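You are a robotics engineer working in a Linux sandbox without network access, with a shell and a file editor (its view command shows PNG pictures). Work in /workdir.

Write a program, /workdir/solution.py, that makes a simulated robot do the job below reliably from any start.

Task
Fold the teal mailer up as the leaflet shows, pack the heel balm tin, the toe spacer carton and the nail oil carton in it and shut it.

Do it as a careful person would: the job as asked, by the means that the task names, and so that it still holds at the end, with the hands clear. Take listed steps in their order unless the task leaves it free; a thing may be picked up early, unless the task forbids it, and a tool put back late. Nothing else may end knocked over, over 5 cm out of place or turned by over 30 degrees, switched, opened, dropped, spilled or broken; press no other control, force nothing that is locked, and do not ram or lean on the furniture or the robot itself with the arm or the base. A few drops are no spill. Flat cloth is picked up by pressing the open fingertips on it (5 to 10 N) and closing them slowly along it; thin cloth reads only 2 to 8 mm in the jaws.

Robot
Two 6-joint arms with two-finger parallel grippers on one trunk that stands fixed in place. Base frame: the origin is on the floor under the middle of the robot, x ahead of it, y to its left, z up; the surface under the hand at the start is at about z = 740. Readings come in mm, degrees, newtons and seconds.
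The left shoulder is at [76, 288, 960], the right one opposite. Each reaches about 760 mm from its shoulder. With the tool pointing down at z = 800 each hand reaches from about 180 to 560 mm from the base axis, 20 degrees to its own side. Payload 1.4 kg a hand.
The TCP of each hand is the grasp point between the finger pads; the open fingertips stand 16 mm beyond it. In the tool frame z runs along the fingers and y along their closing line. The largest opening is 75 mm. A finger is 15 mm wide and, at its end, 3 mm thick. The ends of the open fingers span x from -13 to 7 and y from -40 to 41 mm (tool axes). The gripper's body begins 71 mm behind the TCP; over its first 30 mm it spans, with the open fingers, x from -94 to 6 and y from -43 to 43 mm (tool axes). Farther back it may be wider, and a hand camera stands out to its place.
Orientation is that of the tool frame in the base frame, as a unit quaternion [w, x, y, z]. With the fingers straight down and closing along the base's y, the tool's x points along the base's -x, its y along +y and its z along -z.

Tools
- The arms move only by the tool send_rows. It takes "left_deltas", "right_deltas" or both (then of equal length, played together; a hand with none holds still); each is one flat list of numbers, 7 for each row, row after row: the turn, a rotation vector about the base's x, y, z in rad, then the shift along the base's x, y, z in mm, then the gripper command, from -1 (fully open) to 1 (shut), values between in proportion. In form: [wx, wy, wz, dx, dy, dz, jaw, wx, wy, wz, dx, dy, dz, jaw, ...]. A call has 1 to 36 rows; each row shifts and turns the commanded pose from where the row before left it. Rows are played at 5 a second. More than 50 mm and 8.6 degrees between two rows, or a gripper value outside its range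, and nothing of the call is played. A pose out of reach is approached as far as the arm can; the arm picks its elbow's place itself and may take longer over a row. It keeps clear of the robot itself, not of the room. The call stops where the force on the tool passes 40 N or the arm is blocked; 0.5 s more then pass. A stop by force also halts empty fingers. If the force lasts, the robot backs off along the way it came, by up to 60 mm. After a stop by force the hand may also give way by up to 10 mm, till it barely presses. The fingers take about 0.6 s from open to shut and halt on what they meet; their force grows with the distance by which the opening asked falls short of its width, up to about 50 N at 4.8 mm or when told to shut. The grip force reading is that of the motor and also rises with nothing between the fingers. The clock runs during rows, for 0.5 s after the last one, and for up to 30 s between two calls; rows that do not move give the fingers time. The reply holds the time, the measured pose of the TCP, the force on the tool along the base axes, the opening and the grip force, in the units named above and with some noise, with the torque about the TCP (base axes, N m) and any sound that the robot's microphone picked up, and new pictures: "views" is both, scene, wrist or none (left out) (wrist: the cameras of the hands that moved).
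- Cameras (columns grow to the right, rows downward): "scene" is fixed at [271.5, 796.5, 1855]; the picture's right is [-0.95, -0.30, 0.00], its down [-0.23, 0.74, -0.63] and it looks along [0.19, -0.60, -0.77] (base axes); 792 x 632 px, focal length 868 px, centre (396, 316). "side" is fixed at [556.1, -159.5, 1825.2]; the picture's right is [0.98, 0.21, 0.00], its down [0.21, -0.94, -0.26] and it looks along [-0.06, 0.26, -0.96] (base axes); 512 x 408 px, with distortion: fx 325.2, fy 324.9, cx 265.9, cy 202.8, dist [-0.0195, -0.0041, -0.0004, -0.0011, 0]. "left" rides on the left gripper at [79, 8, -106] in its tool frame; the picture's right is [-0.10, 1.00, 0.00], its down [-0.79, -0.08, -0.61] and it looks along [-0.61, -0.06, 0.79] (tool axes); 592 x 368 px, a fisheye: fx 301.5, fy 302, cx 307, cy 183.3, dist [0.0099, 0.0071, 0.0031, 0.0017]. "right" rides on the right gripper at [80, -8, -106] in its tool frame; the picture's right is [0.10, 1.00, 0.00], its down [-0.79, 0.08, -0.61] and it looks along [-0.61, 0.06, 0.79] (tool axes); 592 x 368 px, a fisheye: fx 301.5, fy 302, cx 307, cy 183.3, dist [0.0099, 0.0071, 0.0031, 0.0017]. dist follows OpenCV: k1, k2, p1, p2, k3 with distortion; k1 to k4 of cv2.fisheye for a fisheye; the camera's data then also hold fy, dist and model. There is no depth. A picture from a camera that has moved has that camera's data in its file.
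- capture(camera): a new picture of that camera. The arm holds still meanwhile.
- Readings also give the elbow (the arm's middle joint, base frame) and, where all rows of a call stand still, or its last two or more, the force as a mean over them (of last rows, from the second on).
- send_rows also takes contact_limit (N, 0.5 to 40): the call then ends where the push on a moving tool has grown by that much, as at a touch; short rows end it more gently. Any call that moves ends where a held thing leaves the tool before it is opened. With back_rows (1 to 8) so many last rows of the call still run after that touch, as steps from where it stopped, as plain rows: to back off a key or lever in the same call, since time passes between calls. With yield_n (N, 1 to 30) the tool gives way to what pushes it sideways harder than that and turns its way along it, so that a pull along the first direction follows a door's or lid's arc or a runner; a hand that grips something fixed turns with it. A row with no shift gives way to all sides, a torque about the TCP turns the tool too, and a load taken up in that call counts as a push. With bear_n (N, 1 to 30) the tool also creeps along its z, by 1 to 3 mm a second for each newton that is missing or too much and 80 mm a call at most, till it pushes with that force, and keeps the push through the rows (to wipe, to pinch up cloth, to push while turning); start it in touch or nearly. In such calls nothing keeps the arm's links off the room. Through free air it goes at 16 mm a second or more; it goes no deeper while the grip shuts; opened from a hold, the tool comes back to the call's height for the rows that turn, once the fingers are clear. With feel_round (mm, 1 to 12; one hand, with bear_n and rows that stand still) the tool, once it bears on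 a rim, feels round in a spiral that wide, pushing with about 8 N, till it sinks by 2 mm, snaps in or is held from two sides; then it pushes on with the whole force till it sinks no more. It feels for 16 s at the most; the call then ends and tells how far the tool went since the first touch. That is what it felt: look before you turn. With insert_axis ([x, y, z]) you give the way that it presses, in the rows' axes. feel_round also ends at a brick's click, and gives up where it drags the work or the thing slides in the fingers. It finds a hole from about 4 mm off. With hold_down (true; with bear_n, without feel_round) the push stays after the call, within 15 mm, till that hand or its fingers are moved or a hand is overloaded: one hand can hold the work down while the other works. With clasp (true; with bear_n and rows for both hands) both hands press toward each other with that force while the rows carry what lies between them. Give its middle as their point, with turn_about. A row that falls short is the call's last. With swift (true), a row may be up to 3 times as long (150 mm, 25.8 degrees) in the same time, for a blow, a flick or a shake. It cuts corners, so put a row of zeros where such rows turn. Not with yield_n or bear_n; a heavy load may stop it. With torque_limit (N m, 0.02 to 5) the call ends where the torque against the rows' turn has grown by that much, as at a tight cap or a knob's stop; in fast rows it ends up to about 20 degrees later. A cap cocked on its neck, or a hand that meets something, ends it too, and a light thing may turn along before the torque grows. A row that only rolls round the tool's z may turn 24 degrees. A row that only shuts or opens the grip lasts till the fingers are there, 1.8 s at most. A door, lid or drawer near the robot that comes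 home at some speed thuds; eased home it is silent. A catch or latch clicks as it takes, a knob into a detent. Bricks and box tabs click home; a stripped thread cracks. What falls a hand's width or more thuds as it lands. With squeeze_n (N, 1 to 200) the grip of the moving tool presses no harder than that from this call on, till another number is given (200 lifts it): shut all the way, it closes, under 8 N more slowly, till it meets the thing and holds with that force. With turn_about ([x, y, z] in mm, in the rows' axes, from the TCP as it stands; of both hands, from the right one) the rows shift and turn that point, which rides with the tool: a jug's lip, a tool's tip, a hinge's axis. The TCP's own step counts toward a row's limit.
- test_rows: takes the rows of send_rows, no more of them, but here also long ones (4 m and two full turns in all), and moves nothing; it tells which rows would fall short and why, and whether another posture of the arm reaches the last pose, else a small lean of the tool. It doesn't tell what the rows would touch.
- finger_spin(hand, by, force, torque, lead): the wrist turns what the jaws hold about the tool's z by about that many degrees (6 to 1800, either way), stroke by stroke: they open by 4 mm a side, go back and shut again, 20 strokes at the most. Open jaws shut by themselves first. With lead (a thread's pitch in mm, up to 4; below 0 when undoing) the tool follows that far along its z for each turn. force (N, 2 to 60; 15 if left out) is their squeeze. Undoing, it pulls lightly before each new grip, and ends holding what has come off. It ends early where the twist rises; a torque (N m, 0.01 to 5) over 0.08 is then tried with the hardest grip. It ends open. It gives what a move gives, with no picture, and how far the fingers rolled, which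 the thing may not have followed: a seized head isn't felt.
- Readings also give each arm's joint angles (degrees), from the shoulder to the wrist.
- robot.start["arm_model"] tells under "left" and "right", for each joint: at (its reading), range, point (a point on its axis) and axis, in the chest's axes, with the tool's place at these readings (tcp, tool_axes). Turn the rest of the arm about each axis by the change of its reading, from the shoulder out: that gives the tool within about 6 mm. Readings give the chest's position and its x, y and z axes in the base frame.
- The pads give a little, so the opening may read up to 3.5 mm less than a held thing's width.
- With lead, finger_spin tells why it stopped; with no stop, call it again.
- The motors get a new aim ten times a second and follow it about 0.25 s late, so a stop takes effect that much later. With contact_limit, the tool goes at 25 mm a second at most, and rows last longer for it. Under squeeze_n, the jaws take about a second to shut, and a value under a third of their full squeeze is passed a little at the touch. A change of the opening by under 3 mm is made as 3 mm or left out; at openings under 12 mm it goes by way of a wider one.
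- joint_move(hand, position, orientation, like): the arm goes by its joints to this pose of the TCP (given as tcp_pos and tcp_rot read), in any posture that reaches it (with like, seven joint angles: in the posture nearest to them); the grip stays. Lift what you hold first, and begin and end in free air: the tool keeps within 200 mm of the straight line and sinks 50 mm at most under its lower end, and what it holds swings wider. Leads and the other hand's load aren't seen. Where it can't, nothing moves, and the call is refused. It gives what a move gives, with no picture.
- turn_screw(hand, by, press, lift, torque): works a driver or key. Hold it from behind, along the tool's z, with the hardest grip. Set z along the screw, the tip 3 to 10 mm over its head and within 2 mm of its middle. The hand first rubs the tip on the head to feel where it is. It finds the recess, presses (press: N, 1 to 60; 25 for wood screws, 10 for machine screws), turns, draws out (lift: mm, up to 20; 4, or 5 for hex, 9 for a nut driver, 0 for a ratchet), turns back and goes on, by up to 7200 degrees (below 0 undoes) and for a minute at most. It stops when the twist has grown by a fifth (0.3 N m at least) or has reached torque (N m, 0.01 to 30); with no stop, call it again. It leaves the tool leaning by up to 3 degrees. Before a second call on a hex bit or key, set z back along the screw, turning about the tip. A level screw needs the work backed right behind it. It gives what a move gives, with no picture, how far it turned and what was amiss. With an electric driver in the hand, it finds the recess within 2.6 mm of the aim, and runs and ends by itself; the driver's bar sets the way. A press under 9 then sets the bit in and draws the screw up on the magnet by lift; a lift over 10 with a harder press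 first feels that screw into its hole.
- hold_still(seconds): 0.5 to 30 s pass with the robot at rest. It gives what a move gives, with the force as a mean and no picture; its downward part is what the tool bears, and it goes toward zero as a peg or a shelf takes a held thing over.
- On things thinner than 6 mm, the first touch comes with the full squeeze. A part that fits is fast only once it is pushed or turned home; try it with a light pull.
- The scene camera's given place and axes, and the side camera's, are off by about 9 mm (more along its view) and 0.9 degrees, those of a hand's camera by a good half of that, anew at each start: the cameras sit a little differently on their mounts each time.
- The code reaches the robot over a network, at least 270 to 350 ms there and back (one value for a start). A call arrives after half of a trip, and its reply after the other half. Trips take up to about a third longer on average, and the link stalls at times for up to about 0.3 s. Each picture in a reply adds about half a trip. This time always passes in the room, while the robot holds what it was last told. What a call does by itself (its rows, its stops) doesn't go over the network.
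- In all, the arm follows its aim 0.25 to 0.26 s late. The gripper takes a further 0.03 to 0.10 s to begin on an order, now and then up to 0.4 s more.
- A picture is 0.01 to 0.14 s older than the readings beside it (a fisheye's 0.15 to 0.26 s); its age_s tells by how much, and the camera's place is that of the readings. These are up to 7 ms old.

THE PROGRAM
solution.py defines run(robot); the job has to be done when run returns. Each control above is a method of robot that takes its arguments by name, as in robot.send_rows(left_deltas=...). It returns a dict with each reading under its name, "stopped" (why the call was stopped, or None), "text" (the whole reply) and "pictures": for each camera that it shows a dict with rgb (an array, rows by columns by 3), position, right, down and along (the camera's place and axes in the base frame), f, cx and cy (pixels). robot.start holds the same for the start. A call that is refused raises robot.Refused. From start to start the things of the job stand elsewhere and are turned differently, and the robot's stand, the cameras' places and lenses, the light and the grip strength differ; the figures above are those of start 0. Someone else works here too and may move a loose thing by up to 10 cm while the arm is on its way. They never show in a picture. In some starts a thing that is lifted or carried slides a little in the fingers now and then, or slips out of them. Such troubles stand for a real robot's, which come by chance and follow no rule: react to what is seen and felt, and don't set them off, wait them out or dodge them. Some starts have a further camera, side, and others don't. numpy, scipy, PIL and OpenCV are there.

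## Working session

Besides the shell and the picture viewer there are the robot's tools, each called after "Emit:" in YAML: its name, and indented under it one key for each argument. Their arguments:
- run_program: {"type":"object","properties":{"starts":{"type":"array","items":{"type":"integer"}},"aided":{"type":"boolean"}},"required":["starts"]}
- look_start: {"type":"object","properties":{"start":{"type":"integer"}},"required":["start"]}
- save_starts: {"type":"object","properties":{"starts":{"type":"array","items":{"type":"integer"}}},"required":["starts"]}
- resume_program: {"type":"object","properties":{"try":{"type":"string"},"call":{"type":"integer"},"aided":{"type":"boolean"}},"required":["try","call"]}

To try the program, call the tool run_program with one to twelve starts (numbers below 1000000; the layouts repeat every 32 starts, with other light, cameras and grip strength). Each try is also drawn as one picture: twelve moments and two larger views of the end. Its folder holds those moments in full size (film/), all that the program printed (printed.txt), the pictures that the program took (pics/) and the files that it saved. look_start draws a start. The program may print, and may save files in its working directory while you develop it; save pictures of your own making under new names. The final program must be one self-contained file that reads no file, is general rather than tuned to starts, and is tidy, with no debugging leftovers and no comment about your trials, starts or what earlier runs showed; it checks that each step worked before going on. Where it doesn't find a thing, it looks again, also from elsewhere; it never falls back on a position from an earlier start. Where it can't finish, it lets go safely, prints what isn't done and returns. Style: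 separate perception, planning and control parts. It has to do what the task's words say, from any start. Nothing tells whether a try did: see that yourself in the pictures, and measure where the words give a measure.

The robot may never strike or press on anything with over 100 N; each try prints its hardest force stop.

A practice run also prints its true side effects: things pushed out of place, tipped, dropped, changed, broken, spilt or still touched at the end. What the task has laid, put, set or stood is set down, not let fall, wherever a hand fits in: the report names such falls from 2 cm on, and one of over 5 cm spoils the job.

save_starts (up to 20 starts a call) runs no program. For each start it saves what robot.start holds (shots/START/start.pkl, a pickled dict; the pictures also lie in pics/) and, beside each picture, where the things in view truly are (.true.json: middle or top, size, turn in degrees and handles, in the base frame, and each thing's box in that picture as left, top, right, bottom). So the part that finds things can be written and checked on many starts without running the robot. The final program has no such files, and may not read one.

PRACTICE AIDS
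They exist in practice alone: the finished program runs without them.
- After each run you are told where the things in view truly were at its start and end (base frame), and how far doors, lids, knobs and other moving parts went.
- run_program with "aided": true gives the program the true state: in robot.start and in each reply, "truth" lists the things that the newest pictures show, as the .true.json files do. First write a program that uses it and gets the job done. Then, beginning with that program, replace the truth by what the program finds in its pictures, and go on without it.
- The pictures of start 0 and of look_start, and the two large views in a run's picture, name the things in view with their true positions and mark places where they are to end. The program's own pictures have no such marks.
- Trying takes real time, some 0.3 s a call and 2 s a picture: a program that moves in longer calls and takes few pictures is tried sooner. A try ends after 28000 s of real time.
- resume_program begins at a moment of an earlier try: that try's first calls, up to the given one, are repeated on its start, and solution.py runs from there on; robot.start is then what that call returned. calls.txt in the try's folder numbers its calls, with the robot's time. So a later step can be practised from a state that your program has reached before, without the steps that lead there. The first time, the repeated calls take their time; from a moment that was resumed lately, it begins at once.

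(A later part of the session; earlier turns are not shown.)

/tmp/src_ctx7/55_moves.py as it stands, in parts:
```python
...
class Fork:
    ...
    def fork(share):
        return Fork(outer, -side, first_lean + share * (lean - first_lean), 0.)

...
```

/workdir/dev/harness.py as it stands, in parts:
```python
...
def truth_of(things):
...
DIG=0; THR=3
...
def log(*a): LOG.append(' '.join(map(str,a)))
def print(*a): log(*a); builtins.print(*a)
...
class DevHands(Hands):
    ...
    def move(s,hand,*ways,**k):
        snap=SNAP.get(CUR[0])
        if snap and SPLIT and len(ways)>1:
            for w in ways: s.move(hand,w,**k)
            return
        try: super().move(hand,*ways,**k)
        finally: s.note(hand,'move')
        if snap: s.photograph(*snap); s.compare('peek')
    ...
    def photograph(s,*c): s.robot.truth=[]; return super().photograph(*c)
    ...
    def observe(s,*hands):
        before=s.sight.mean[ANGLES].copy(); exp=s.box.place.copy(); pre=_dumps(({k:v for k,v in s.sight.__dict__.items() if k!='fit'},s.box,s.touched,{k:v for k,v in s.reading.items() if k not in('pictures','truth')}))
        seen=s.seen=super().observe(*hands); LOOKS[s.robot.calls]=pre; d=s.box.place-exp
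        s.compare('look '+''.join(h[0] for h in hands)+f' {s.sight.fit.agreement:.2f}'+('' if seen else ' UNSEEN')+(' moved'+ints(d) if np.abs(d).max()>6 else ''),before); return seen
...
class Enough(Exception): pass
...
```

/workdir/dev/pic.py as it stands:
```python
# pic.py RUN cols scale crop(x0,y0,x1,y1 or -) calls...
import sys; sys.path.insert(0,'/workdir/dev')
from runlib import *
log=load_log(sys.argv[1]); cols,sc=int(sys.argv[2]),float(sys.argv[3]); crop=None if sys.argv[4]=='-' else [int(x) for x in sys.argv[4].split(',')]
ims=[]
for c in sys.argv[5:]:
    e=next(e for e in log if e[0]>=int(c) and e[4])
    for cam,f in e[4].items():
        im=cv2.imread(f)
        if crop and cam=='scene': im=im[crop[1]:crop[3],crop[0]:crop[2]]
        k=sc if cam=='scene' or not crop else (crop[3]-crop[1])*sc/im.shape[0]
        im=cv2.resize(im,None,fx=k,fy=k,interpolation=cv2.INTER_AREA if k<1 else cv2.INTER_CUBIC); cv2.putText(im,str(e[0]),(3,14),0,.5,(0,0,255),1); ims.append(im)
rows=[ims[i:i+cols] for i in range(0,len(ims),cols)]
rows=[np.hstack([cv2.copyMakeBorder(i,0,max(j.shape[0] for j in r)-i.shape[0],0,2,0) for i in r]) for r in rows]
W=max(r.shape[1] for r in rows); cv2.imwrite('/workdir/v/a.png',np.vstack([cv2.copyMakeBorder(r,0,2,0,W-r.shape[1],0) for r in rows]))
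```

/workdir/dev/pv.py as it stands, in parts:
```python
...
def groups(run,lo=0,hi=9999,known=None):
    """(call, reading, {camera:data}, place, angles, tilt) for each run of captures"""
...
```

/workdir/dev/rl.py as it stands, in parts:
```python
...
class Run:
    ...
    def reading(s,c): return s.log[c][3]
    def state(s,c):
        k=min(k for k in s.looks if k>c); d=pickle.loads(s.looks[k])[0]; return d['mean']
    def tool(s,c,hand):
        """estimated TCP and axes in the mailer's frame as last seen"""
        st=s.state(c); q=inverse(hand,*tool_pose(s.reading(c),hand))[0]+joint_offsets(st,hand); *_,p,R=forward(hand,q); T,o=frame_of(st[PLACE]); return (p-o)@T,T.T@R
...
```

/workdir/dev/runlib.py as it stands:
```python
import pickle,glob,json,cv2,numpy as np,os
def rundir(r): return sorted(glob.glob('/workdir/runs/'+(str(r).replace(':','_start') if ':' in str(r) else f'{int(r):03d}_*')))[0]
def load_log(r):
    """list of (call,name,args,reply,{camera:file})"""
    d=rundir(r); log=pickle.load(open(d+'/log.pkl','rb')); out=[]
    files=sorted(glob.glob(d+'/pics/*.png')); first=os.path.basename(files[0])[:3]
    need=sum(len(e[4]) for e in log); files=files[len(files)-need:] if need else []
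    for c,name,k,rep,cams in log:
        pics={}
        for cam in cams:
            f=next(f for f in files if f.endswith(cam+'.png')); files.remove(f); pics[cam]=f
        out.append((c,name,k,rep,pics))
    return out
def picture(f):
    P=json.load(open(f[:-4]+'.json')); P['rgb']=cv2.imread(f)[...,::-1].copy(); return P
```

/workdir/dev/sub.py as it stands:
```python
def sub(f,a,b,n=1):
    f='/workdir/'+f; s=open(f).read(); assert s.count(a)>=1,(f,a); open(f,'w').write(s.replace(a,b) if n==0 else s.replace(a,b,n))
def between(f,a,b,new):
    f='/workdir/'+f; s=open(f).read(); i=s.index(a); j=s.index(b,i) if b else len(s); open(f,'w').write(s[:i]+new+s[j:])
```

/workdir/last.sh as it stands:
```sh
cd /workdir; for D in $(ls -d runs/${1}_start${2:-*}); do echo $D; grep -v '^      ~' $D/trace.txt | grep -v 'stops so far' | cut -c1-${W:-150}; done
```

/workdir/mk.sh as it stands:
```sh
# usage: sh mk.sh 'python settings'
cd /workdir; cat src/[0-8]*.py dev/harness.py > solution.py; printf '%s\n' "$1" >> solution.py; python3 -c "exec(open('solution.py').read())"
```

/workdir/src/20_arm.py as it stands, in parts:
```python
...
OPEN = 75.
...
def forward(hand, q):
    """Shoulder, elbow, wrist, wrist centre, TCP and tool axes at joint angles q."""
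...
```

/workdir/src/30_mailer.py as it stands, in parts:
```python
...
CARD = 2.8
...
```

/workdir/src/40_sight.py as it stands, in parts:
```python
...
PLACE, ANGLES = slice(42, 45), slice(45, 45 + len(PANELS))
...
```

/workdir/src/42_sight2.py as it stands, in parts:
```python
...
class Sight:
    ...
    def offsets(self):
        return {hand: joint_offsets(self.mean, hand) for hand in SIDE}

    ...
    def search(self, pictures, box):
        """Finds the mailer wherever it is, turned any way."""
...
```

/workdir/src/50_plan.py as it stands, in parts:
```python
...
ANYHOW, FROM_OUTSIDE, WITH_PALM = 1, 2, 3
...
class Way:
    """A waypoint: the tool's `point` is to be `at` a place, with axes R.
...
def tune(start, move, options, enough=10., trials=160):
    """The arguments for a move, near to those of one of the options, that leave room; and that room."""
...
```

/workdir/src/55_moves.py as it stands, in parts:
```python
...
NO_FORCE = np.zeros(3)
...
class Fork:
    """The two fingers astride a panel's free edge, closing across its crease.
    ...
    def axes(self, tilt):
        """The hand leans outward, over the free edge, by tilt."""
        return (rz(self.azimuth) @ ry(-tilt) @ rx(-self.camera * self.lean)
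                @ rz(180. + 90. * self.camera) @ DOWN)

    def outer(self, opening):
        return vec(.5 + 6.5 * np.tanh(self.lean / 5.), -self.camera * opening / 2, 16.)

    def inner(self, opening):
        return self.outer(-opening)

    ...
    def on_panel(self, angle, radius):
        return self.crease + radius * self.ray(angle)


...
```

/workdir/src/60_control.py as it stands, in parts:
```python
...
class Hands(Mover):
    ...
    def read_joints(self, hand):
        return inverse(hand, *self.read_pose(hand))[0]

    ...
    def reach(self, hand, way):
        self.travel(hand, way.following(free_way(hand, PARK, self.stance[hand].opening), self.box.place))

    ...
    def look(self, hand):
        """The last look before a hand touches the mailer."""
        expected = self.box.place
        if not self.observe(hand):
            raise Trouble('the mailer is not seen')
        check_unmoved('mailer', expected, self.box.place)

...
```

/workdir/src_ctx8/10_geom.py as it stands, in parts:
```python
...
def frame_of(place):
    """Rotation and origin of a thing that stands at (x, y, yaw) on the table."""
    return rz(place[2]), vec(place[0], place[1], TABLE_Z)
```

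Emit:
resume_program:
  try: "045_start0"
  call: 242
  aided: true

```text
start 0: the program ran to its end; ended at 973 s after 202 calls; force stops 0; side effects: none; picture: runs/046_start0/film.png
truly, at the start (base frame, mm): teal mailer middle [357.0, 34.0, 741.0], turned -76.0 degrees; heel balm tin middle [579.0, -226.0, 756.0], turned 132.0 degrees; teal mailer inside top [360.0, 35.0, 743.0], turned -76.0 degrees; toe spacer carton middle [524.0, -285.0, 756.0], turned 137.0 degrees; nail oil carton middle [473.0, -340.0, 757.0], turned 142.0 degrees; teal mailer front wall middle [266.0, 12.0, 741.0], turned to 0.0 degrees (shut 90.0, open 0.0); teal mailer left outer wall middle [325.0, 165.0, 741.0], turned to 0.0 degrees (shut 90.0, open 0.0); teal mailer left front ear middle [237.0, 136.0, 741.0], turned to -0.0 degrees (shut 90.0, open 0.0); teal mailer back wall middle [447.0, 56.0, 741.0], turned to -0.0 degrees (shut 90.0, open 0.0); teal mailer left wall top middle [316.0, 199.0, 741.0], turned to 0.0 degrees (shut 90.0, open 0.0); teal mailer left back ear middle [415.0, 180.0, 741.0], turned to 0.0 degrees (shut 90.0, open 0.0); teal mailer left inner wall middle [308.0, 232.0, 741.0], turned to 0.0 degrees (shut 90.0, open 0.0); teal mailer right outer wall middle [389.0, -97.0, 741.0], turned to 0.0 degrees (shut 90.0, open 0.0); teal mailer right front ear middle [298.0, -111.0, 741.0], turned to -0.0 degrees (shut 90.0, open 0.0); teal mailer right inner wall middle [405.0, -164.0, 741.0], turned to 0.0 degrees (shut 90.0, open 0.0); teal mailer right back ear middle [476.0, -68.0, 741.0], turned to 0.0 degrees (shut 90.0, open 0.0)
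truly, at the end (base frame, mm): teal mailer middle [370.0, 85.0, 741.0], turned -84.0 degrees; heel balm tin middle [374.0, 89.0, 752.0], turned -172.0 degrees; teal mailer inside top [374.0, 86.0, 743.0], turned -84.0 degrees; toe spacer carton middle [374.0, 29.0, 751.0], turned -173.0 degrees; nail oil carton middle [368.0, 143.0, 752.0], turned -170.0 degrees; teal mailer left wall top middle [360.0, 185.0, 805.0], turned to 84.4 degrees (shut 90.0, open 0.0); teal mailer left outer wall middle [360.0, 188.0, 773.0], turned to 89.6 degrees (shut 90.0, open 0.0); teal mailer left front ear middle [326.0, 182.0, 772.0], turned to 89.5 degrees (shut 90.0, open 0.0); teal mailer left lid wing middle [362.0, 177.0, 779.0], turned to 90.0 degrees (shut 90.0, open 0.0); teal mailer left inner wall middle [361.0, 181.0, 774.0], turned to 95.0 degrees (shut 90.0, open 0.0); teal mailer left back ear middle [394.0, 188.0, 771.0], turned to 89.6 degrees (shut 90.0, open 0.0); order board middle [526.0, -283.0, 744.0], turned 137.0 degrees; teal mailer lid middle [371.0, 85.0, 802.0], turned to 91.4 degrees (shut 90.0, open 0.0); teal mailer front wall middle [309.0, 79.0, 773.0], turned to 89.5 degrees (shut 90.0, open 0.0); teal mailer tuck flap middle [312.0, 80.0, 772.0], turned to 88.2 degrees (shut 90.0, open 0.0); teal mailer back wall middle [431.0, 91.0, 773.0], turned to 90.8 degrees (shut 90.0, open 0.0)
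truly, parts that move: teal mailer front wall turns from 90 (shut) to 0 (open) degrees: 0 at the start, 0 to 92.2 on the way, 89.5 at the end; teal mailer left outer wall turns from 90 (shut) to 0 (open) degrees: 0 at the start, 0 to 90.3 on the way, 89.6 at the end; teal mailer left front ear turns from 90 (shut) to 0 (open) degrees: -0 at the start, -0 to 89.9 on the way, 89.5 at the end; teal mailer back wall turns from 90 (shut) to 0 (open) degrees: -0 at the start, -0 to 91.6 on the way, 90.8 at the end; teal mailer left wall top turns from 90 (shut) to 0 (open) degrees: 0 at the start, 0 to 98.2 on the way, 84.4 at the end; teal mailer left back ear turns from 90 (shut) to 0 (open) degrees: 0 at the start, 0 to 89.9 on the way, 89.6 at the end; teal mailer left inner wall turns from 90 (shut) to 0 (open) degrees: 0 at the start, 0 to 106.7 on the way, 95 at the end; teal mailer right outer wall turns from 90 (shut) to 0 (open) degrees: 0 at the start, 0 to 90.4 on the way, 89.6 at the end
pack the heel balm tin: the heel balm tin is not where it was
UNDONE []
wall 09:23:57 09:41:35 calls 444 time 970.9 real 1058
```

```bash
cd /workdir && W=135 sh last.sh 046
```

```text
runs/046_start0
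   [245] look lr 0.87 [382 74 1] err [3 -10 -1]  
# lock the left side wall @245 t=503 real=9
 = raise_side_wall Rbox=11@1/21 lean=29 along=-8 side=1 
   [251] look l 0.86 [382 74 1] err [4 -7 -0]  
   [260] look lr 0.86 [385 75 0] err [4 -5 -1] LBE=84(-2) TILT 1
# lock the left side wall @260 t=535 real=100
 = roll_side_wall Lbox=11@13/25 lean=49 along=31 first_lean=25 side=1 
   [263] look l 0.89 [385 75 1] err [4 -6 -1] LO=39(+0) TILT 1
   TEXT 268 ['stopped in row 4 (left hand): the held thing left the tool; the commanded pose is now the measured one']
   TEXT 271 ['heard: click, click']
   [276] look lr 0.71 [385 77 0] err [3 -9 -0] LBE=90(+0) LO=90(+0) LT=84(-2) LI=96(+2) 
# pack the toe spacer carton @276 t=568 real=214
   [282] spot True toe  [518 -295 140] top 25 q 0.41 true [524 -285 756] 137.0 tilt 0
 = pack Rbox=7@17/22 lean=38 tilt=5 skew=-0 u=-4 shift=1 swing=-2 more_lean=-4 more_tilt=6 flip=0 facing=180 v=-53 
   [284] look_at toe  [523 -300 138] top 25 q 0.58 true [524 -285 756] 137.0 tilt 0
   [290] look r 0.85 [385 76 0] err [2 -9 -1]  
   [296] look lr 0.95 [385 77 0] err [3 -6 -1]  
   [296] spot True toe  [385 20 -185] top 20 q 0.32 true [381 27 751] 180.0 tilt 0
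   [299] look lr 0.95 [385 77 0] err [3 -6 -0]  
# pack the nail oil carton @299 t=620 real=328
   [299] spot True nail [465 -346 142] top 26 q 0.37 true [473 -340 757] 142.0 tilt 0
 = pack Rbox=11@15/22 lean=39 tilt=-1 skew=3 u=-1 shift=-1 swing=5 more_lean=-2 more_tilt=-7 flip=0 facing=180 v=53 
   [301] look_at nail [472 -355 143] top 26 q 0.56 true [473 -340 757] 142.0 tilt 0
   [307] look r 0.86 [385 77 0] err [2 -8 -1]  
   [313] look lr 0.95 [385 77 0] err [3 -6 -1]  
   [313] spot True nail [390 126 -175] top 21 q 0.30 true [383 132 752] -174.0 tilt 0
   [316] look lr 0.95 [385 77 0] err [3 -6 -0]  
# pack the heel balm tin @316 t=655 real=397
   [316] spot True heel [577 -237 -151] top 25 q 0.55 true [579 -225 756] 132.0 tilt 0
 = pack Rblk=-2@17/22 lean=38 tilt=-1 skew=-0 u=-3 shift=-0 swing=-0 more_lean=-5 more_tilt=-0 flip=270 facing=180 v=5 
   [318] look_at heel [577 -237 -151] top 25 q 0.00 true [579 -225 756] 132.0 tilt 0
pack the heel balm tin: the heel balm tin is not where it was
   [323] look lr 0.95 [385 77 0] err [3 -6 -0]  
# pack the heel balm tin @323 t=675 real=423
   [323] spot True heel [577 -237 -112] top 25 q 0.55 true [579 -225 756] 132.0 tilt 0
 = pack Rblk=-2@17/22 lean=38 tilt=-1 skew=-0 u=-3 shift=-0 swing=-0 more_lean=-4 more_tilt=-0 flip=240 facing=180 v=5 
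   [325] look_at heel [578 -241 -112] top 25 q 0.67 true [579 -225 756] 132.0 tilt 0
   [331] look r 0.82 [385 77 0] err [1 -8 -1]  
   [337] look lr 0.95 [386 77 0] err [4 -6 -0]  
   [337] spot True heel [388 72 -5] top 20 q 0.59 true [386 80 752] -177.0 tilt 0
   [340] look lr 0.95 [386 77 0] err [3 -6 -1]  
# bend the left wing @340 t=713 real=498
 = fold_wing Lik=12@25/30 lean=50 along=52 first_u=3 first_v=33 first_camera=220 last_u=-53 last_v=-15 last_camera=249 side=1 camera=-1
   [343] look r 0.72 [386 76 0] err [3 -6 -1]  
   [348] look l 0.88 [385 77 0] err [1 -8 -1]  
   [357] look lr 0.94 [382 77 0] err [3 -7 -1] LW=90(-2) 
# bend the right wing @357 t=752 real=595
 = fold_wing Rik=12@0/33 lean=50 along=52 first_u=-1 first_v=46 first_camera=144 last_u=-53 last_v=27 last_camera=257 side=-1 camera=1 
   [360] look l 0.89 [383 77 0] err [3 -8 -1]  
   [365] look r 0.90 [382 77 0] err [4 -9 -0]  
   [374] look lr 0.93 [382 77 0] err [4 -7 -1] RW=90(+0) 
# bend the tuck @374 t=793 real=699
 = fold_tuck Rik=-1@15/25 lean=54 along=-26 lid=-22 side=-1 camera=-1 angle=115 
   [377] look r 0.65 [382 77 0] err [3 -8 -0]  
   [387] look lr 0.87 [379 76 1] err [2 -7 -1] tu=56(-1) 
# shut the lid @387 t=829 real=773
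 = shut_lid Rtrunk=10@15/28 lean=21 along=22 first_tilt=40 stop_u=13 stop_v=46 stop_camera=166 side=-1 camera=-1 
   [390] look r 0.91 [379 76 1] err [1 -8 -1]  
   [394] look l 0.84 [379 76 1] err [3 -7 -1] li=39(-1) tu=92(-2) 
   [406] look lr 0.92 [373 76 2] err [4 -7 -1] li=81(-1) tu=97(-7) 
# shut the lid @406 t=874 real=876
 = shut_lid Rtrunk=-7@18/31 lean=21 along=21 first_tilt=38 stop_u=13 stop_v=48 stop_camera=159 side=-1 camera=-1 
   [409] look r 0.91 [373 76 2] err [3 -7 -1] tu=97(-8) 
   [413] look l 0.82 moved[22 -0 -2] [396 76 -0] err [3 -7 -1] li=85(-1) tu=94(+39) 
   [425] look lr 0.92 moved[-27 8 5] [368 81 4] err [3 -5 -1] li=91(-8) tu=89(+3) 
# shut the lid @425 t=923 real=968
 = shut_lid Rbox=-13@4/30 lean=30 along=16 first_tilt=40 stop_u=13 stop_v=48 stop_camera=161 side=-1 camera=-1 
   [428] look r 0.88 [368 81 4] err [3 -5 -1] li=91(-8) 
   [432] look l 0.91 moved[21 2 -1] [391 86 3] err [2 -7 -1]  
   [444] look lr 0.94 moved[-20 1 3] [370 85 6] err [2 -5 -1] li=91(-7) 
UNDONE []
wall 09:23:57 09:41:35 calls 444 time 970.9 real 1058
```

```bash
cd /workdir && grep -A16 -m1 '= shut_lid' runs/046_start0/trace.txt | cut -c1-100 | tail -14; python3 dev/pic.py 046 3 1.6 300,270,560,470 404 405 406 442 443 444
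```

```text
      ~391 move r at [-50 22 129] short [-10 -5 -9] w 34.1
      ~392 travel l at [88 22 80] short [0 5 -1] w 0.0
   [394] look l 0.84 [379 76 1] err [3 -7 -1] li=39(-1) tu=92(-2) 
      ~395 move l at [63 22 50] short [2 1 1] w 0.0
      ~396 move r at [-46 22 94] short [-7 -2 -9] w 34.5
      ~397 move r at [-52 22 69] short [-13 -1 -16] w 33.9
      ~398 move r at [-39 22 79] short [-9 -2 -5] w 44.4
      ~399 move l at [86 22 80] short [1 -0 -3] w 0.0
      ~400 move r at [-40 22 62] short [-13 -2 -16] w 47.1
      ~401 move r at [-48 8 109] short [-6 1 -1] w 47.5
      ~402 travel l at [-57 292 271] short [2 -3 -2] w 0.0
      ~403 travel r at [-53 -430 271] short [-1 0 -3] w 47.5
   [406] look lr 0.92 [373 76 2] err [4 -7 -1] li=81(-1) tu=97(-7) 
# shut the lid @406 t=874 real=876
```

View /workdir/v/a.png

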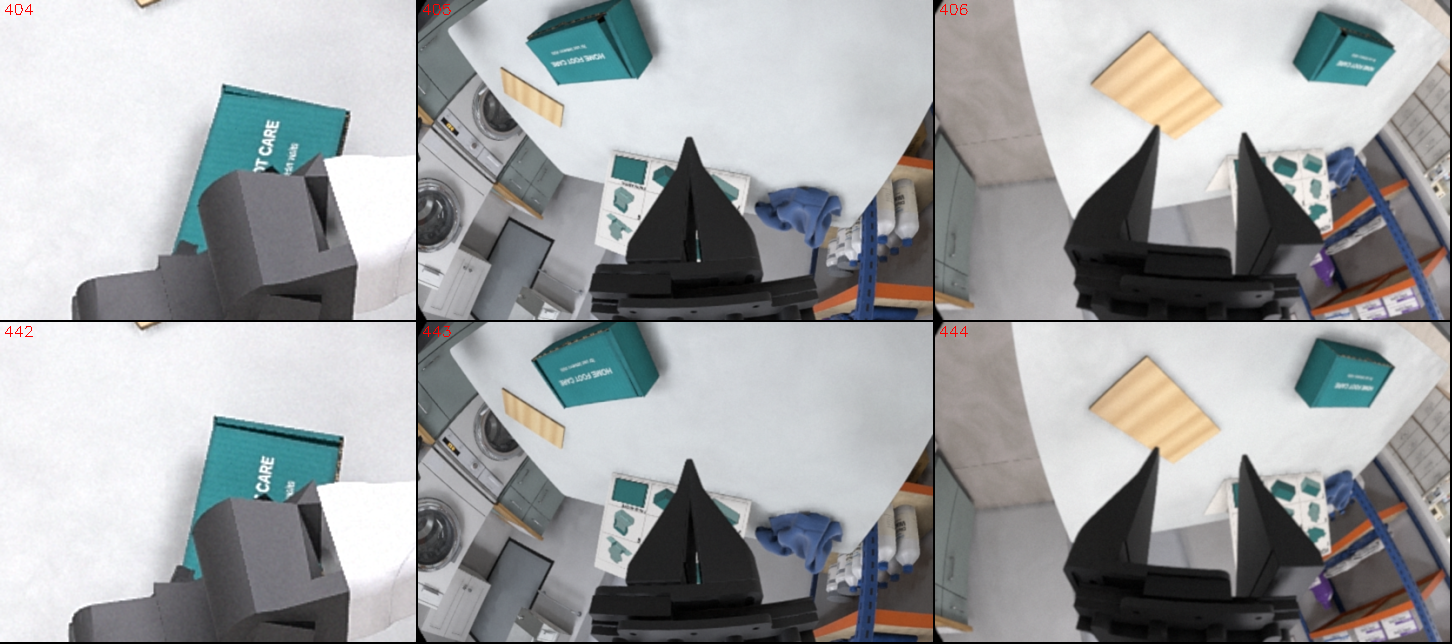

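```bash
cd /workdir && for s in 7 1; do echo S$s; grep -v 'stops so far' runs/043_start$s/trace.txt | grep -v 'travel\|^#' | cut -c1-110 | head -22; done; grep -A9 '= pry_up' runs/04[23]_start*/trace.txt | grep 'move' | awk '{print $1,$4,$6,$7,$8,$10,$11,$12,$14}' | grep ' 3\] ' | sed 's/runs.//;s/.trace.txt-//' | awk '{k=$1; if (NR%2) printf "%s %s %s | %s %s %s w %s",$1,$2,$3,$6,$7,$8,$9; else print " | ",$6,$7,$8,"w",$9}' | head -0
```

```text
S7
   [5] look lr 0.95 [374 121 -14] err [1 -1 0]  
   [5] spot True toe  [465 -301 -149] top 25 q 0.30 true [464 -293 756] -148.0 tilt 0
   [5] spot True nail [502 -364 -146] top 26 q 0.29 true [504 -356 757] -143.0 tilt 0
   [5] spot True heel [426 -222 -13] top 25 q 0.42 true [421 -224 756] -153.0 tilt 0
   [8] look lr 0.95 [374 121 -14] err [1 -1 0]  
 = pry_up Lik=7@8/14 lean=-3 along=66 tilt=45 left camera=-1 inset=2 
   [11] look l 0.98 [374 121 -14] err [1 -2 -0]  
      ~12 move l at [-59 66 3] short [5 0 -2] w 74.5
      ~13 move l at [-59 66 3] short [5 -0 -2] w 57.5
      ~14 move l at [-59 66 3] short [-4 -4 17] w 4.0
      ~15 move l at [-59 66 38] short [-1 -2 -1] w 75.0
   [19] look lr 0.95 [370 123 -13] err [1 -1 0]  
 = pry_up Ltrunk=8@3/14 lean=-6 along=75 tilt=46 left camera=-1 inset=0 
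   [22] look l 0.97 [370 123 -13] err [1 -2 0]  
      ~23 move l at [-62 75 3] short [5 -1 -2] w 74.5
      ~24 move l at [-62 75 3] short [4 -1 -3] w 56.8
      ~25 move l at [-62 75 3] short [-3 -3 20] w 0.0
      ~26 move l at [-62 75 38] short [0 -0 -1] w 74.8
   [30] look lr 0.94 [364 125 -12] err [1 -2 -0]  
 = pry_up Ltrunk=7@3/14 lean=-9 along=75 tilt=46 left camera=-1 inset=5 
   [33] look l 0.98 [364 125 -12] err [1 -2 -0]  
      ~34 move l at [-57 75 3] short [6 -1 -2] w 74.5
S1
   [5] look lr 0.96 [471 233 12] err [-2 -2 -0]  
   [5] spot True toe  [433 -178 4] top 25 q 0.36 true [435 -170 756] 14.0 tilt 0
   [5] spot True nail [417 -106 8] top 26 q 0.37 true [418 -97 757] 19.0 tilt 0
   [5] spot True heel [451 -251 -5] top 25 q 0.43 true [454 -249 756] 8.0 tilt 0
   [8] look lr 0.97 [471 233 12] err [-2 -2 -0]  
 = pry_up Lik=5@8/14 lean=33 along=24 tilt=43 left camera=1 inset=2 
   [11] look l 0.96 [471 233 12] err [-2 -2 -0]  
      ~12 move l at [-59 24 3] short [4 -4 -2] w 74.8
      ~13 move l at [-59 24 3] short [4 -4 -2] w 59.2
      ~14 move l at [-59 24 3] short [-8 -4 12] w 6.2
      ~15 move l at [-59 24 38] short [1 2 1] w 75.0
   [19] look lr 0.97 moved[-6 -2 0] [465 231 12] err [-2 -2 -0]  
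 = pry_up Lik=6@8/14 lean=-15 along=-22 tilt=45 left camera=-1 inset=0 
   [22] look l 0.95 [465 231 12] err [-1 -1 -0]  
      ~23 move l at [-62 -22 3] short [3 -5 -3] w 74.8
      ~24 move l at [-62 -22 3] short [2 -4 -3] w 59.2
      ~25 move l at [-62 -22 3] short [-8 -6 16] w 0.0
      ~26 move l at [-62 -22 38] short [-1 2 -0] w 74.8
   [30] look lr 0.97 moved[-6 -3 0] [459 229 13] err [-1 -1 -1]  
 = pry_up Lik=6@8/14 lean=-15 along=-22 tilt=45 left camera=-1 inset=5 
   [33] look l 0.95 [459 229 13] err [-1 -0 -1]  
      ~34 move l at [-56 -22 3] short [4 -4 -2] w 74.6
```

```bash
cd /workdir && cat > dev/prys.py <<'E'
import glob,re,sys
for f in sorted(sum((glob.glob(f'/workdir/runs/{a}_*/trace.txt') for a in sys.argv[1:]),[])):
    L=open(f).read().split('\n')
    for i,l in enumerate(L):
        if '= pry_up' in l and 'REFUSED' not in l:
            j=next((k for k in range(i+1,len(L)) if L[k].startswith('#')),len(L)); B=L[i:j]
            mv=[re.search(r'short (\[.*\]) w (.*)',x).groups() for x in B if ' move ' in x]
            lk=[x for x in B if 'look' in x]
            print(f.split('/')[3].replace('_start',':'),re.search(r'~(\d+)',B[1]).group(1),re.sub(r'tilt=|lean=|along=|camera=|inset=','',l.split(' ',4)[4]),re.search(r'err (\[.*?\])',lk[0]).group(1),*(m[0] for m in mv[1:2]),*(m[1] for m in mv[1:3]),re.findall(r'fr=(\d+)',lk[-1]))
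E
python3 dev/prys.py 042 043
```

```text
042:0 9 12 -75 45 left 1 2  [3 -7 -1] [4 -3 -1] 61.6 59.0 []
042:3 9 3 -50 48 left -1 2  [-6 2 0] [2 1 -2] 62.4 26.7 ['5']
042:3 20 3 -50 48 left -1 0  [-6 2 0] [3 1 -2] 60.0 58.8 ['24']
042:4 9 25 -75 40 left 1 2  [-11 10 1] [2 -2 2] 61.9 24.1 []
042:4 20 -8 -65 42 left -1 0  [-12 10 1] [-1 -0 -0] 60.5 23.8 []
042:4 31 -9 55 43 left 1 5  [-14 10 1] [8 2 0] 60.5 57.7 ['19']
042:5 9 5 43 47 left 1 2  [7 0 -0] [6 -1 -3] 56.8 56.6 ['17']
042:7 9 -2 66 45 left -1 2  [1 -2 -0] [5 -1 -2] 58.2 58.0 ['19']
042:8 19 -15 -55 46 left 1 2  [8 1 -0] [-1 -1 -3] 61.7 15.7 []
042:8 40 -19 75 47 left -1 0  [8 1 -0] [-1 1 -2] 59.1 58.8 ['22']
043:0 9 12 -75 45 left 1 2  [4 -7 -1] [5 -4 -2] 61.6 59.0 []
043:1 9 33 24 43 left 1 2  [-2 -2 -0] [4 -4 -2] 59.2 6.2 []
043:1 20 -15 -22 45 left -1 0  [-1 -1 -0] [2 -4 -3] 59.2 0.0 []
043:1 31 -15 -22 45 left -1 5  [-1 -0 -1] [3 -3 -3] 61.2 8.8 []
043:1 42 -13 -17 45 left -1 2  [-0 -0 -0] [2 -3 -3] 59.0 13.0 []
043:1 53 -12 -11 46 left -1 0  [-1 -0 -0] [1 -4 -2] 57.4 0.0 []
043:1 64 -12 -11 46 left -1 5  [-0 -0 -0] [4 -3 -2] 58.3 0.4 []
043:1 75 -11 -7 46 left -1 2  [-0 -0 -1] [2 -4 -2] 60.7 0.0 []
043:1 86 -10 -2 46 left -1 0  [-0 -0 -1] [2 -3 -2] 56.1 0.0 []
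043:1 97 -4 50 46 left -1 5  [-0 -0 -0] [3 -3 -3] 61.8 59.0 ['20']
043:2 19 5 -75 47 left 1 2  [1 -3 -1] [5 -0 -3] 59.4 59.0 ['20']
043:3 9 3 -50 48 left -1 2  [-6 2 0] [2 1 -2] 60.9 59.1 ['21']
043:7 9 -3 66 45 left -1 2  [1 -2 -0] [5 -0 -2] 57.5 4.0 []
043:7 20 -6 75 46 left -1 0  [1 -2 0] [4 -1 -3] 56.8 0.0 []
043:7 31 -9 75 46 left -1 5  [1 -2 -0] [5 -0 -2] 61.5 18.2 []
043:7 42 -14 75 47 left -1 2  [0 -2 -0] [4 -1 -2] 58.0 10.0 []
043:7 63 -12 75 47 left -1 0  [1 -2 -0] [2 -3 -2] 59.0 13.0 []
043:7 74 -13 75 47 left -1 5  [1 -2 -0] [4 -0 -2] 61.8 16.0 []
043:7 85 -17 75 47 left -1 2  [0 -1 0] [2 -1 -2] 61.5 5.2 []
```

```bash
cd /workdir && cat > dev/x_pry.py <<'E'
RESUME=('043_start7',8); DIG=1
def prepare(job):
    m=job.m
    for trial,(tilt0,down,sq,inset,fwd) in enumerate(TRIALS):
        opts=[dict(hand='left',camera=c,along=a,inset=inset) for c in(1,-1) for a in(-50,50)]
        c,room=tune(m,pry_up,opts); hand='left'; fork=Fork('front',c['camera'],c['lean'],c['along'])
        foot=fork.on_panel(0.,-inset)+CARD/2*Z
        m.reach(hand,Way(foot+35*Z,fork.axes(tilt0),fork.inner(OPEN),OPEN,touch={'front':ANYHOW})); m.look(hand)
        def peek(tag):
            m.photograph(hand); pl,ang,T=truth_of(m.robot.truth)
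            *_,p,R=forward(hand,m.read_joints(hand)+m.sight.offsets[hand]); Tn,o=frame_of(m.box.place); w=m.reading[hand+'_width']
            a,b=((p+R@x-o)@Tn for x in(fork.inner(w),fork.outer(w)))
            log('X',m.robot.calls,tag,'w',w,'g',m.reading[hand+'_grasp_force'],'in',a[[0,2]],'out',b[[0,2]],'fr',ang.get('front'))
        log('X trial',trial,TRIALS[trial],c['camera'],round(c['lean']),round(c['along']))
        m.move(hand,Way(foot+6*Z,step=10.),Way(foot,step=2.),Way(force=-down*Z),still=1); peek('down')
        m.move(hand,Way(force=fwd*fork.inward-down*Z,shut=True),still=5,squeeze=sq); peek('shut')
        for t in (1,-2,-5,-9):
            m.move(hand,Way(R=fork.axes(t),turn=1.5)); peek(t)
        m.move(hand,Way(R=fork.axes(0.),turn=5.),Way(force=-5*Z,shut=False,rows=2),Way(foot+5*Z,force=NO_FORCE),Way(foot+35*Z))
    raise Enough()
TRIALS=[(3,16,10,2.5,2),(3,25,10,2.5,2),(3,16,5,2.5,2),(6,16,10,2.5,2)]
E
sh mk.sh "$(cat dev/x_pry.py)"
```

```text
(no output)
```

Emit:
resume_program:
  try: "043_start7"
  call: 8
  aided: true

```text
start 7: the program ran to its end; ended at 101 s after 54 calls; force stops 0; side effects: none; picture: runs/047_start7/film.png
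truly, at the start (base frame, mm): teal mailer middle [374.0, 121.0, 741.0], turned -104.0 degrees; heel balm tin middle [421.0, -224.0, 756.0], turned -153.0 degrees; teal mailer inside top [378.0, 120.0, 743.0], turned -104.0 degrees; toe spacer carton middle [464.0, -293.0, 756.0], turned -148.0 degrees; nail oil carton middle [504.0, -356.0, 757.0], turned -143.0 degrees; teal mailer right front ear middle [255.0, 19.0, 741.0], turned to -0.0 degrees (shut 90.0, open 0.0); teal mailer front wall middle [284.0, 143.0, 741.0], turned to 0.0 degrees (shut 90.0, open 0.0); teal mailer right outer wall middle [342.0, -10.0, 741.0], turned to 0.0 degrees (shut 90.0, open 0.0); teal mailer right wall top middle [334.0, -44.0, 741.0], turned to 0.0 degrees (shut 90.0, open 0.0); teal mailer right inner wall middle [326.0, -77.0, 741.0], turned to 0.0 degrees (shut 90.0, open 0.0); teal mailer right back ear middle [433.0, -24.0, 741.0], turned to 0.0 degrees (shut 90.0, open 0.0); teal mailer back wall middle [465.0, 99.0, 741.0], turned to -0.0 degrees (shut 90.0, open 0.0); teal mailer left front ear middle [315.0, 267.0, 741.0], turned to -0.0 degrees (shut 90.0, open 0.0); teal mailer left outer wall middle [406.0, 252.0, 741.0], turned to 0.0 degrees (shut 90.0, open 0.0); teal mailer left wall top middle [414.0, 286.0, 741.0], turned to 0.0 degrees (shut 90.0, open 0.0); teal mailer right lid wing middle [527.0, -35.0, 741.0], turned to 0.0 degrees (shut 90.0, open 0.0)
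truly, at the end (base frame, mm): teal mailer middle [344.0, 132.0, 742.0], turned -100.0 degrees; heel balm tin middle [421.0, -224.0, 756.0], turned -153.0 degrees; teal mailer inside top [348.0, 132.0, 743.0], turned -100.0 degrees; toe spacer carton middle [464.0, -293.0, 756.0], turned -148.0 degrees; nail oil carton middle [504.0, -356.0, 757.0], turned -143.0 degrees; teal mailer left front ear middle [275.0, 273.0, 742.0], turned to 0.0 degrees (shut 90.0, open 0.0); teal mailer front wall middle [253.0, 148.0, 741.0], turned to 0.0 degrees (shut 90.0, open 0.0); teal mailer left outer wall middle [367.0, 265.0, 742.0], turned to 0.0 degrees (shut 90.0, open 0.0); teal mailer left wall top middle [373.0, 300.0, 742.0], turned to -0.0 degrees (shut 90.0, open 0.0); teal mailer left inner wall middle [378.0, 334.0, 742.0], turned to 0.0 degrees (shut 90.0, open 0.0); teal mailer left back ear middle [456.0, 242.0, 742.0], turned to 0.0 degrees (shut 90.0, open 0.0); teal mailer back wall middle [436.0, 117.0, 742.0], turned to -0.0 degrees (shut 90.0, open 0.0); teal mailer right front ear middle [233.0, 22.0, 742.0], turned to 0.0 degrees (shut 90.0, open 0.0); teal mailer right outer wall middle [322.0, -1.0, 742.0], turned to -0.0 degrees (shut 90.0, open 0.0); teal mailer right wall top middle [316.0, -35.0, 742.0], turned to 0.0 degrees (shut 90.0, open 0.0); teal mailer right back ear middle [413.0, -9.0, 742.0], turned to 0.0 degrees (shut 90.0, open 0.0)
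truly, parts that move: teal mailer right front ear turns from 90 (shut) to 0 (open) degrees: -0 at the start, -0 to -0 on the way, 0 at the end; teal mailer front wall turns from 90 (shut) to 0 (open) degrees: 0 at the start, 0 to 11.8 on the way, 0 at the end; teal mailer right outer wall turns from 90 (shut) to 0 (open) degrees: 0 at the start, 0 to 0 on the way, -0 at the end; teal mailer right wall top turns from 90 (shut) to 0 (open) degrees: 0 at the start, 0 to 0 on the way, 0 at the end; teal mailer right inner wall turns from 90 (shut) to 0 (open) degrees: 0 at the start, 0 to 0 on the way, 0 at the end; teal mailer right back ear turns from 90 (shut) to 0 (open) degrees: 0 at the start, 0 to 0 on the way, 0 at the end; teal mailer back wall turns from 90 (shut) to 0 (open) degrees: -0 at the start, -0 to -0 on the way, -0 at the end; teal mailer left front ear turns from 90 (shut) to 0 (open) degrees: -0 at the start, -0 to -0 on the way, 0 at the end
Traceback (most recent call last):
  File "solution.py", line 2508, in run
    if 'prepare' in globals(): prepare(job)
                               ~~~~~~~^^^^^
  File "solution.py", line 2525, in prepare
    m.reach(hand,Way(foot+35*Z,fork.axes(tilt0),fork.inner(OPEN),OPEN,touch={'front':ANYHOW})); m.look(hand)
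                                                                                                ~~~~~~^^^^^^
  File "solution.py", line 2094, in look
    check_unmoved('mailer', expected, self.box.place)
    ~~~~~~~~~~~~~^^^^^^^^^^^^^^^^^^^^^^^^^^^^^^^^^^^^
  File "solution.py", line 2110, in check_unmoved
    raise Trouble(f'the {name} has moved')
solmod.Trouble: the mailer has moved

wall 09:44:21 09:47:37 calls 62 time 100.2 real 196
```

```bash
cd /workdir && grep '^X\|TEXT' runs/047_start7/trace.txt | cut -c1-120
```

```text
X trial 0 (3, 16, 10, 2.5, 2) -1 -1 67
X 16 down w 74.5 g 0.0 in [-66.4   0.1] out [-140.9   -1.9] fr 0.0
X 18 shut w 59.0 g 14.1 in [-70.2   0.9] out [-129.1   -1.3] fr 0.0
X 20 1 w 58.5 g 12.0 in [-70.4   1. ] out [-128.9    1. ] fr 2.0
X 22 -2 w 58.5 g 11.4 in [-70.5   1.4] out [-128.9    4.5] fr 5.1
X 24 -5 w 58.5 g 11.4 in [-70.4   1.5] out [-128.6    7.9] fr 8.2
X 26 -9 w 58.5 g 11.3 in [-70.1   2.1] out [-127.8   12. ] fr 11.8
X trial 1 (3, 25, 10, 2.5, 2) -1 -3 66
X 32 down w 74.5 g 0.1 in [-69.7  -3.7] out [-144.2   -3.9] fr 0.0
X 34 shut w 62.5 g 5.5 in [-74.4  -3. ] out [-136.9   -3.8] fr 0.0
X 36 1 w 61.2 g 8.2 in [-72.6  -2.1] out [-133.8   -1.3] fr 1.5
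X 38 -2 w 61.0 g 7.2 in [-71.7  -1.5] out [-132.6    2.4] fr 4.7
X 40 -5 w 61.0 g 7.6 in [-70.2   0.3] out [-130.9    6.9] fr 7.5
X 42 -9 w 61.0 g 6.8 in [-69.7   0.6] out [-129.7   11.5] fr 11.7
X trial 2 (3, 16, 5, 2.5, 2) -1 -1 73
X 48 down w 74.5 g 0.0 in [-66.5  -0.1] out [-141.    -1.9] fr 0.0
X 50 shut w 63.8 g 3.4 in [-69.9   0.7] out [-133.6   -1.4] fr 0.0
X 52 1 w 60.0 g 20.3 in [-69.8   0.8] out [-129.8    1.1] fr 0.9
X 54 -2 w 60.0 g 5.8 in [-69.8   0.7] out [-129.8    3.7] fr 3.5
X 56 -5 w 45.8 g 0.1 in [-71.3   1.1] out [-116.9    5.3] fr 0.0
X 58 -9 w 15.5 g 0.1 in [-76.    1.6] out [-91.4   3.6] fr 0.0
```

```bash
cd /workdir && python3 dev/prys.py 042 043 > /tmp/p.txt; python3 - <<'E'
exec(open('dev/rl.py').read())
Rs={};out=[]
for l in open('/tmp/p.txt'):
    t=l.split(); n,c=t[0],int(t[1]); cam=int(t[6]); R=Rs.setdefault(n,None) or Run(n); Rs[n]=R
    fork=Fork('front',cam,float(t[2]),0.); st=R.state(c+3); T,o=frame_of(st[PLACE]); v=[]
    for k in (c+3,c+4):
        p,A=R.tool(k,'left'); w=R.reading(k)['left_width']; a,b=p+A@fork.inner(w),p+A@fork.outer(w); v.append((a[0],a[2],b[2],np.degrees(np.arcsin((a[2]-b[2])/w))))
    v=np.array(v); ok=R.reading(c+5)['left_width']>45
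    out.append((ok,f"{'OK ' if ok else 'bad'} {n} lean {t[2]:>3} cam {cam:2} tilt {v[0,3]:.1f}>{v[1,3]:.1f} d(in u,in z,out z) {(v[1]-v[0])[:3]} w {w} g {R.reading(c+4)['left_grasp_force']} dt {R.reading(c+4)['time_s']-R.reading(c+3)['time_s']:.1f} g2 {R.reading(c+5)['left_grasp_force']}"))
for o in sorted(out): print(o[1])
E
```

```text
bad 042:3 lean   3 cam -1 tilt 1.8>2.2 d(in u,in z,out z) [-4.1  0.2  0.1] w 62.4 g 10.2 dt 2.0 g2 0.1
bad 042:4 lean  -8 cam -1 tilt 2.9>4.2 d(in u,in z,out z) [-0.2  0.3 -0.4] w 60.5 g 7.1 dt 2.0 g2 0.2
bad 042:4 lean  25 cam  1 tilt 2.4>3.5 d(in u,in z,out z) [-1.   0.7  0.2] w 61.9 g 10.1 dt 2.0 g2 0.1
bad 042:8 lean -15 cam  1 tilt 2.8>3.8 d(in u,in z,out z) [-1.8  0.2 -0.3] w 61.7 g 8.5 dt 2.0 g2 0.1
bad 043:1 lean  33 cam  1 tilt 1.3>1.7 d(in u,in z,out z) [-6.5  0.1 -0. ] w 59.2 g 7.8 dt 2.1 g2 0.1
bad 043:1 lean -10 cam -1 tilt 1.5>2.0 d(in u,in z,out z) [-8.1  0.3  0.3] w 56.1 g 8.0 dt 2.1 g2 30.9
bad 043:1 lean -11 cam -1 tilt 1.2>1.9 d(in u,in z,out z) [-4.3  0.6  0.2] w 60.7 g 10.1 dt 2.2 g2 30.6
bad 043:1 lean -12 cam -1 tilt 1.3>1.7 d(in u,in z,out z) [-6.8  0.4  0.3] w 58.3 g 18.8 dt 2.6 g2 0.0
bad 043:1 lean -12 cam -1 tilt 1.3>1.8 d(in u,in z,out z) [-5.4  0.6  0.5] w 57.4 g 10.4 dt 2.0 g2 0.0
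bad 043:1 lean -13 cam -1 tilt 1.2>1.9 d(in u,in z,out z) [-4.7  0.9  0.5] w 59.0 g 7.3 dt 2.1 g2 0.0
bad 043:1 lean -15 cam -1 tilt 1.3>1.8 d(in u,in z,out z) [-5.3  0.3  0.1] w 61.2 g 6.9 dt 2.1 g2 0.0
bad 043:1 lean -15 cam -1 tilt 1.4>1.9 d(in u,in z,out z) [-6.3  0.6  0.4] w 59.2 g 6.6 dt 2.1 g2 8.4
bad 043:7 lean  -3 cam -1 tilt 1.8>2.1 d(in u,in z,out z) [-7.8 -0.   0.2] w 57.5 g 7.8 dt 2.0 g2 0.0
bad 043:7 lean  -6 cam -1 tilt 1.5>2.0 d(in u,in z,out z) [-6.8  0.5  0.5] w 56.8 g 8.9 dt 2.0 g2 5.0
bad 043:7 lean  -9 cam -1 tilt 1.4>1.7 d(in u,in z,out z) [-5.4  0.6  0.6] w 61.5 g 8.4 dt 2.0 g2 0.0
bad 043:7 lean -12 cam -1 tilt 1.3>1.8 d(in u,in z,out z) [-5.9  0.4  0.2] w 59.0 g 7.5 dt 2.0 g2 0.1
bad 043:7 lean -13 cam -1 tilt 1.5>1.6 d(in u,in z,out z) [-7.7 -0.2  0. ] w 61.8 g 9.6 dt 2.0 g2 0.1
bad 043:7 lean -14 cam -1 tilt 1.3>1.8 d(in u,in z,out z) [-7.4  0.1 -0. ] w 58.0 g 9.4 dt 2.0 g2 0.0
bad 043:7 lean -17 cam -1 tilt 1.3>1.7 d(in u,in z,out z) [-5.5  0.3  0.3] w 61.5 g 6.5 dt 2.0 g2 0.0
OK  042:0 lean  12 cam  1 tilt 1.6>1.9 d(in u,in z,out z) [-6.1 -0.3 -0.3] w 61.6 g 7.1 dt 2.0 g2 8.4
OK  042:3 lean   3 cam -1 tilt 1.7>2.0 d(in u,in z,out z) [-6.1  0.1  0.2] w 60.0 g 13.6 dt 2.0 g2 7.3
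OK  042:4 lean  -9 cam  1 tilt 2.0>2.1 d(in u,in z,out z) [-7.7 -0.1  0.4] w 60.5 g 6.3 dt 2.0 g2 8.5
OK  042:5 lean   5 cam  1 tilt 2.1>2.0 d(in u,in z,out z) [-9.4 -0.6  0.1] w 56.8 g 10.0 dt 2.0 g2 8.7
OK  042:7 lean  -2 cam -1 tilt 1.9>1.9 d(in u,in z,out z) [-7.1 -0.3  0.3] w 58.2 g 11.3 dt 2.0 g2 10.4
OK  042:8 lean -19 cam -1 tilt 2.6>4.0 d(in u,in z,out z) [-2.3 -0.1 -0.8] w 59.1 g 9.9 dt 2.0 g2 8.3
OK  043:0 lean  12 cam  1 tilt 1.5>1.7 d(in u,in z,out z) [-5.5 -0.1 -0. ] w 61.6 g 6.6 dt 2.1 g2 7.7
OK  043:1 lean  -4 cam -1 tilt 2.0>1.8 d(in u,in z,out z) [-5.6 -0.1  0.5] w 61.8 g 6.8 dt 2.0 g2 7.3
OK  043:2 lean   5 cam  1 tilt 1.4>1.7 d(in u,in z,out z) [-7.8 -0.1 -0. ] w 59.4 g 7.4 dt 2.0 g2 5.9
OK  043:3 lean   3 cam -1 tilt 1.9>2.1 d(in u,in z,out z) [-5.7  0.1  0.3] w 60.9 g 8.5 dt 2.0 g2 7.1
```

```bash
cd /workdir && python3 - <<'E'
exec(open('dev/sub.py').read())
f='dev/x_pry.py'
sub(f,"""        for t in (1,-2,-5,-9):
            m.move(hand,Way(R=fork.axes(t),turn=1.5)); peek(t)
""","""        for t in (-4,-10,-20,-30,-38,-46):
            m.move(hand,Way(R=fork.axes(t),turn=1.5 if t>-11 else 3.)); peek(t)
            if m.reading[hand+'_width']<50: break
        else: break
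""")
sub(f,"m.reach(hand,Way(foot+35*Z,fork.axes(tilt0),fork.inner(OPEN),OPEN,touch={'front':ANYHOW})); m.look(hand)","m.reach(hand,Way(foot+35*Z,fork.axes(tilt0),fork.inner(OPEN),OPEN,touch={'front':ANYHOW})); m.observe(hand)")
sub(f,"; peek('down')","")
sub(f,"; peek('shut')","")
between(f,"TRIALS=[(",None,"TRIALS=[(3,16,10,2.5,2)]*3\n")
E
sh mk.sh "$(cat dev/x_pry.py)"
```

```text
(no output)
```

Emit:
resume_program:
  try: "043_start7"
  call: 8
  aided: true

```text
start 7: the program ran to its end; ended at 46 s after 20 calls; force stops 0; side effects: parcel front is still touched; picture: runs/048_start7/film.png
truly, at the start (base frame, mm): teal mailer middle [374.0, 121.0, 741.0], turned -104.0 degrees; heel balm tin middle [421.0, -224.0, 756.0], turned -153.0 degrees; teal mailer inside top [378.0, 120.0, 743.0], turned -104.0 degrees; toe spacer carton middle [464.0, -293.0, 756.0], turned -148.0 degrees; nail oil carton middle [504.0, -356.0, 757.0], turned -143.0 degrees; teal mailer right front ear middle [255.0, 19.0, 741.0], turned to -0.0 degrees (shut 90.0, open 0.0); teal mailer front wall middle [284.0, 143.0, 741.0], turned to 0.0 degrees (shut 90.0, open 0.0); teal mailer right outer wall middle [342.0, -10.0, 741.0], turned to 0.0 degrees (shut 90.0, open 0.0); teal mailer right wall top middle [334.0, -44.0, 741.0], turned to 0.0 degrees (shut 90.0, open 0.0); teal mailer right inner wall middle [326.0, -77.0, 741.0], turned to 0.0 degrees (shut 90.0, open 0.0); teal mailer right back ear middle [433.0, -24.0, 741.0], turned to 0.0 degrees (shut 90.0, open 0.0); teal mailer back wall middle [465.0, 99.0, 741.0], turned to -0.0 degrees (shut 90.0, open 0.0); teal mailer left front ear middle [315.0, 267.0, 741.0], turned to -0.0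 degrees (shut 90.0, open 0.0); teal mailer left outer wall middle [406.0, 252.0, 741.0], turned to 0.0 degrees (shut 90.0, open 0.0); teal mailer left wall top middle [414.0, 286.0, 741.0], turned to 0.0 degrees (shut 90.0, open 0.0); teal mailer right lid wing middle [527.0, -35.0, 741.0], turned to 0.0 degrees (shut 90.0, open 0.0)
truly, at the end (base frame, mm): teal mailer middle [371.0, 122.0, 741.0], turned -103.0 degrees; heel balm tin middle [421.0, -224.0, 756.0], turned -153.0 degrees; teal mailer inside top [375.0, 121.0, 743.0], turned -103.0 degrees; toe spacer carton middle [464.0, -293.0, 756.0], turned -148.0 degrees; nail oil carton middle [504.0, -356.0, 757.0], turned -143.0 degrees; teal mailer left front ear middle [321.0, 265.0, 764.0], turned to 0.0 degrees (shut 90.0, open 0.0); teal mailer front wall middle [291.0, 141.0, 765.0], turned to 49.1 degrees (shut 90.0, open 0.0); teal mailer left outer wall middle [402.0, 254.0, 742.0], turned to 0.0 degrees (shut 90.0, open 0.0); teal mailer left wall top middle [410.0, 288.0, 742.0], turned to -0.0 degrees (shut 90.0, open 0.0); teal mailer left inner wall middle [418.0, 321.0, 742.0], turned to -0.0 degrees (shut 90.0, open 0.0); teal mailer left back ear middle [489.0, 225.0, 742.0], turned to 0.0 degrees (shut 90.0, open 0.0); teal mailer back wall middle [462.0, 101.0, 741.0], turned to -0.0 degrees (shut 90.0, open 0.0); teal mailer right front ear middle [263.0, 17.0, 764.0], turned to 0.0 degrees (shut 90.0, open 0.0); teal mailer right outer wall middle [340.0, -9.0, 742.0], turned to 0.0 degrees (shut 90.0, open 0.0); teal mailer right wall top middle [332.0, -43.0, 742.0], turned to 0.0 degrees (shut 90.0, open 0.0); teal mailer right back ear middle [431.0, -23.0, 742.0], turned to 0.0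 degrees (shut 90.0, open 0.0)
truly, parts that move: teal mailer right front ear turns from 90 (shut) to 0 (open) degrees: -0 at the start, -0 to -0 on the way, 0 at the end; teal mailer front wall turns from 90 (shut) to 0 (open) degrees: 0 at the start, 0 to 49.1 on the way, 49.1 at the end; teal mailer right outer wall turns from 90 (shut) to 0 (open) degrees: 0 at the start, 0 to 0 on the way, 0 at the end; teal mailer right wall top turns from 90 (shut) to 0 (open) degrees: 0 at the start, 0 to 0 on the way, 0 at the end; teal mailer right inner wall turns from 90 (shut) to 0 (open) degrees: 0 at the start, 0 to 0 on the way, 0 at the end; teal mailer right back ear turns from 90 (shut) to 0 (open) degrees: 0 at the start, 0 to 0 on the way, 0 at the end; teal mailer back wall turns from 90 (shut) to 0 (open) degrees: -0 at the start, -0 to -0 on the way, -0 at the end; teal mailer left front ear turns from 90 (shut) to 0 (open) degrees: -0 at the start, -0 to -0 on the way, 0 at the end
stopped
wall 09:48:36 09:49:43 calls 28 time 45.8 real 67
```

```bash
cd /workdir && grep '^X\|TEXT' runs/048_start7/trace.txt | cut -c1-120
```

```text
X trial 0 (3, 16, 10, 2.5, 2) -1 -1 67
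X 18 -4 w 59.0 g 8.8 in [-70.2   1.6] out [-129.     6.4] fr 6.8
X 20 -10 w 59.0 g 8.9 in [-70.    2.2] out [-127.9   13.4] fr 12.9
X 22 -20 w 59.0 g 8.8 in [-69.8   2.9] out [-124.9   24.2] fr 23.1
X 24 -30 w 59.0 g 8.6 in [-69.1   3.3] out [-119.7   33.7] fr 32.9
X 26 -38 w 59.0 g 9.0 in [-68.8   4. ] out [-114.6   41.2] fr 41.0
X 28 -46 w 59.0 g 8.3 in [-68.2   4.3] out [-108.4   47.5] fr 49.1
```

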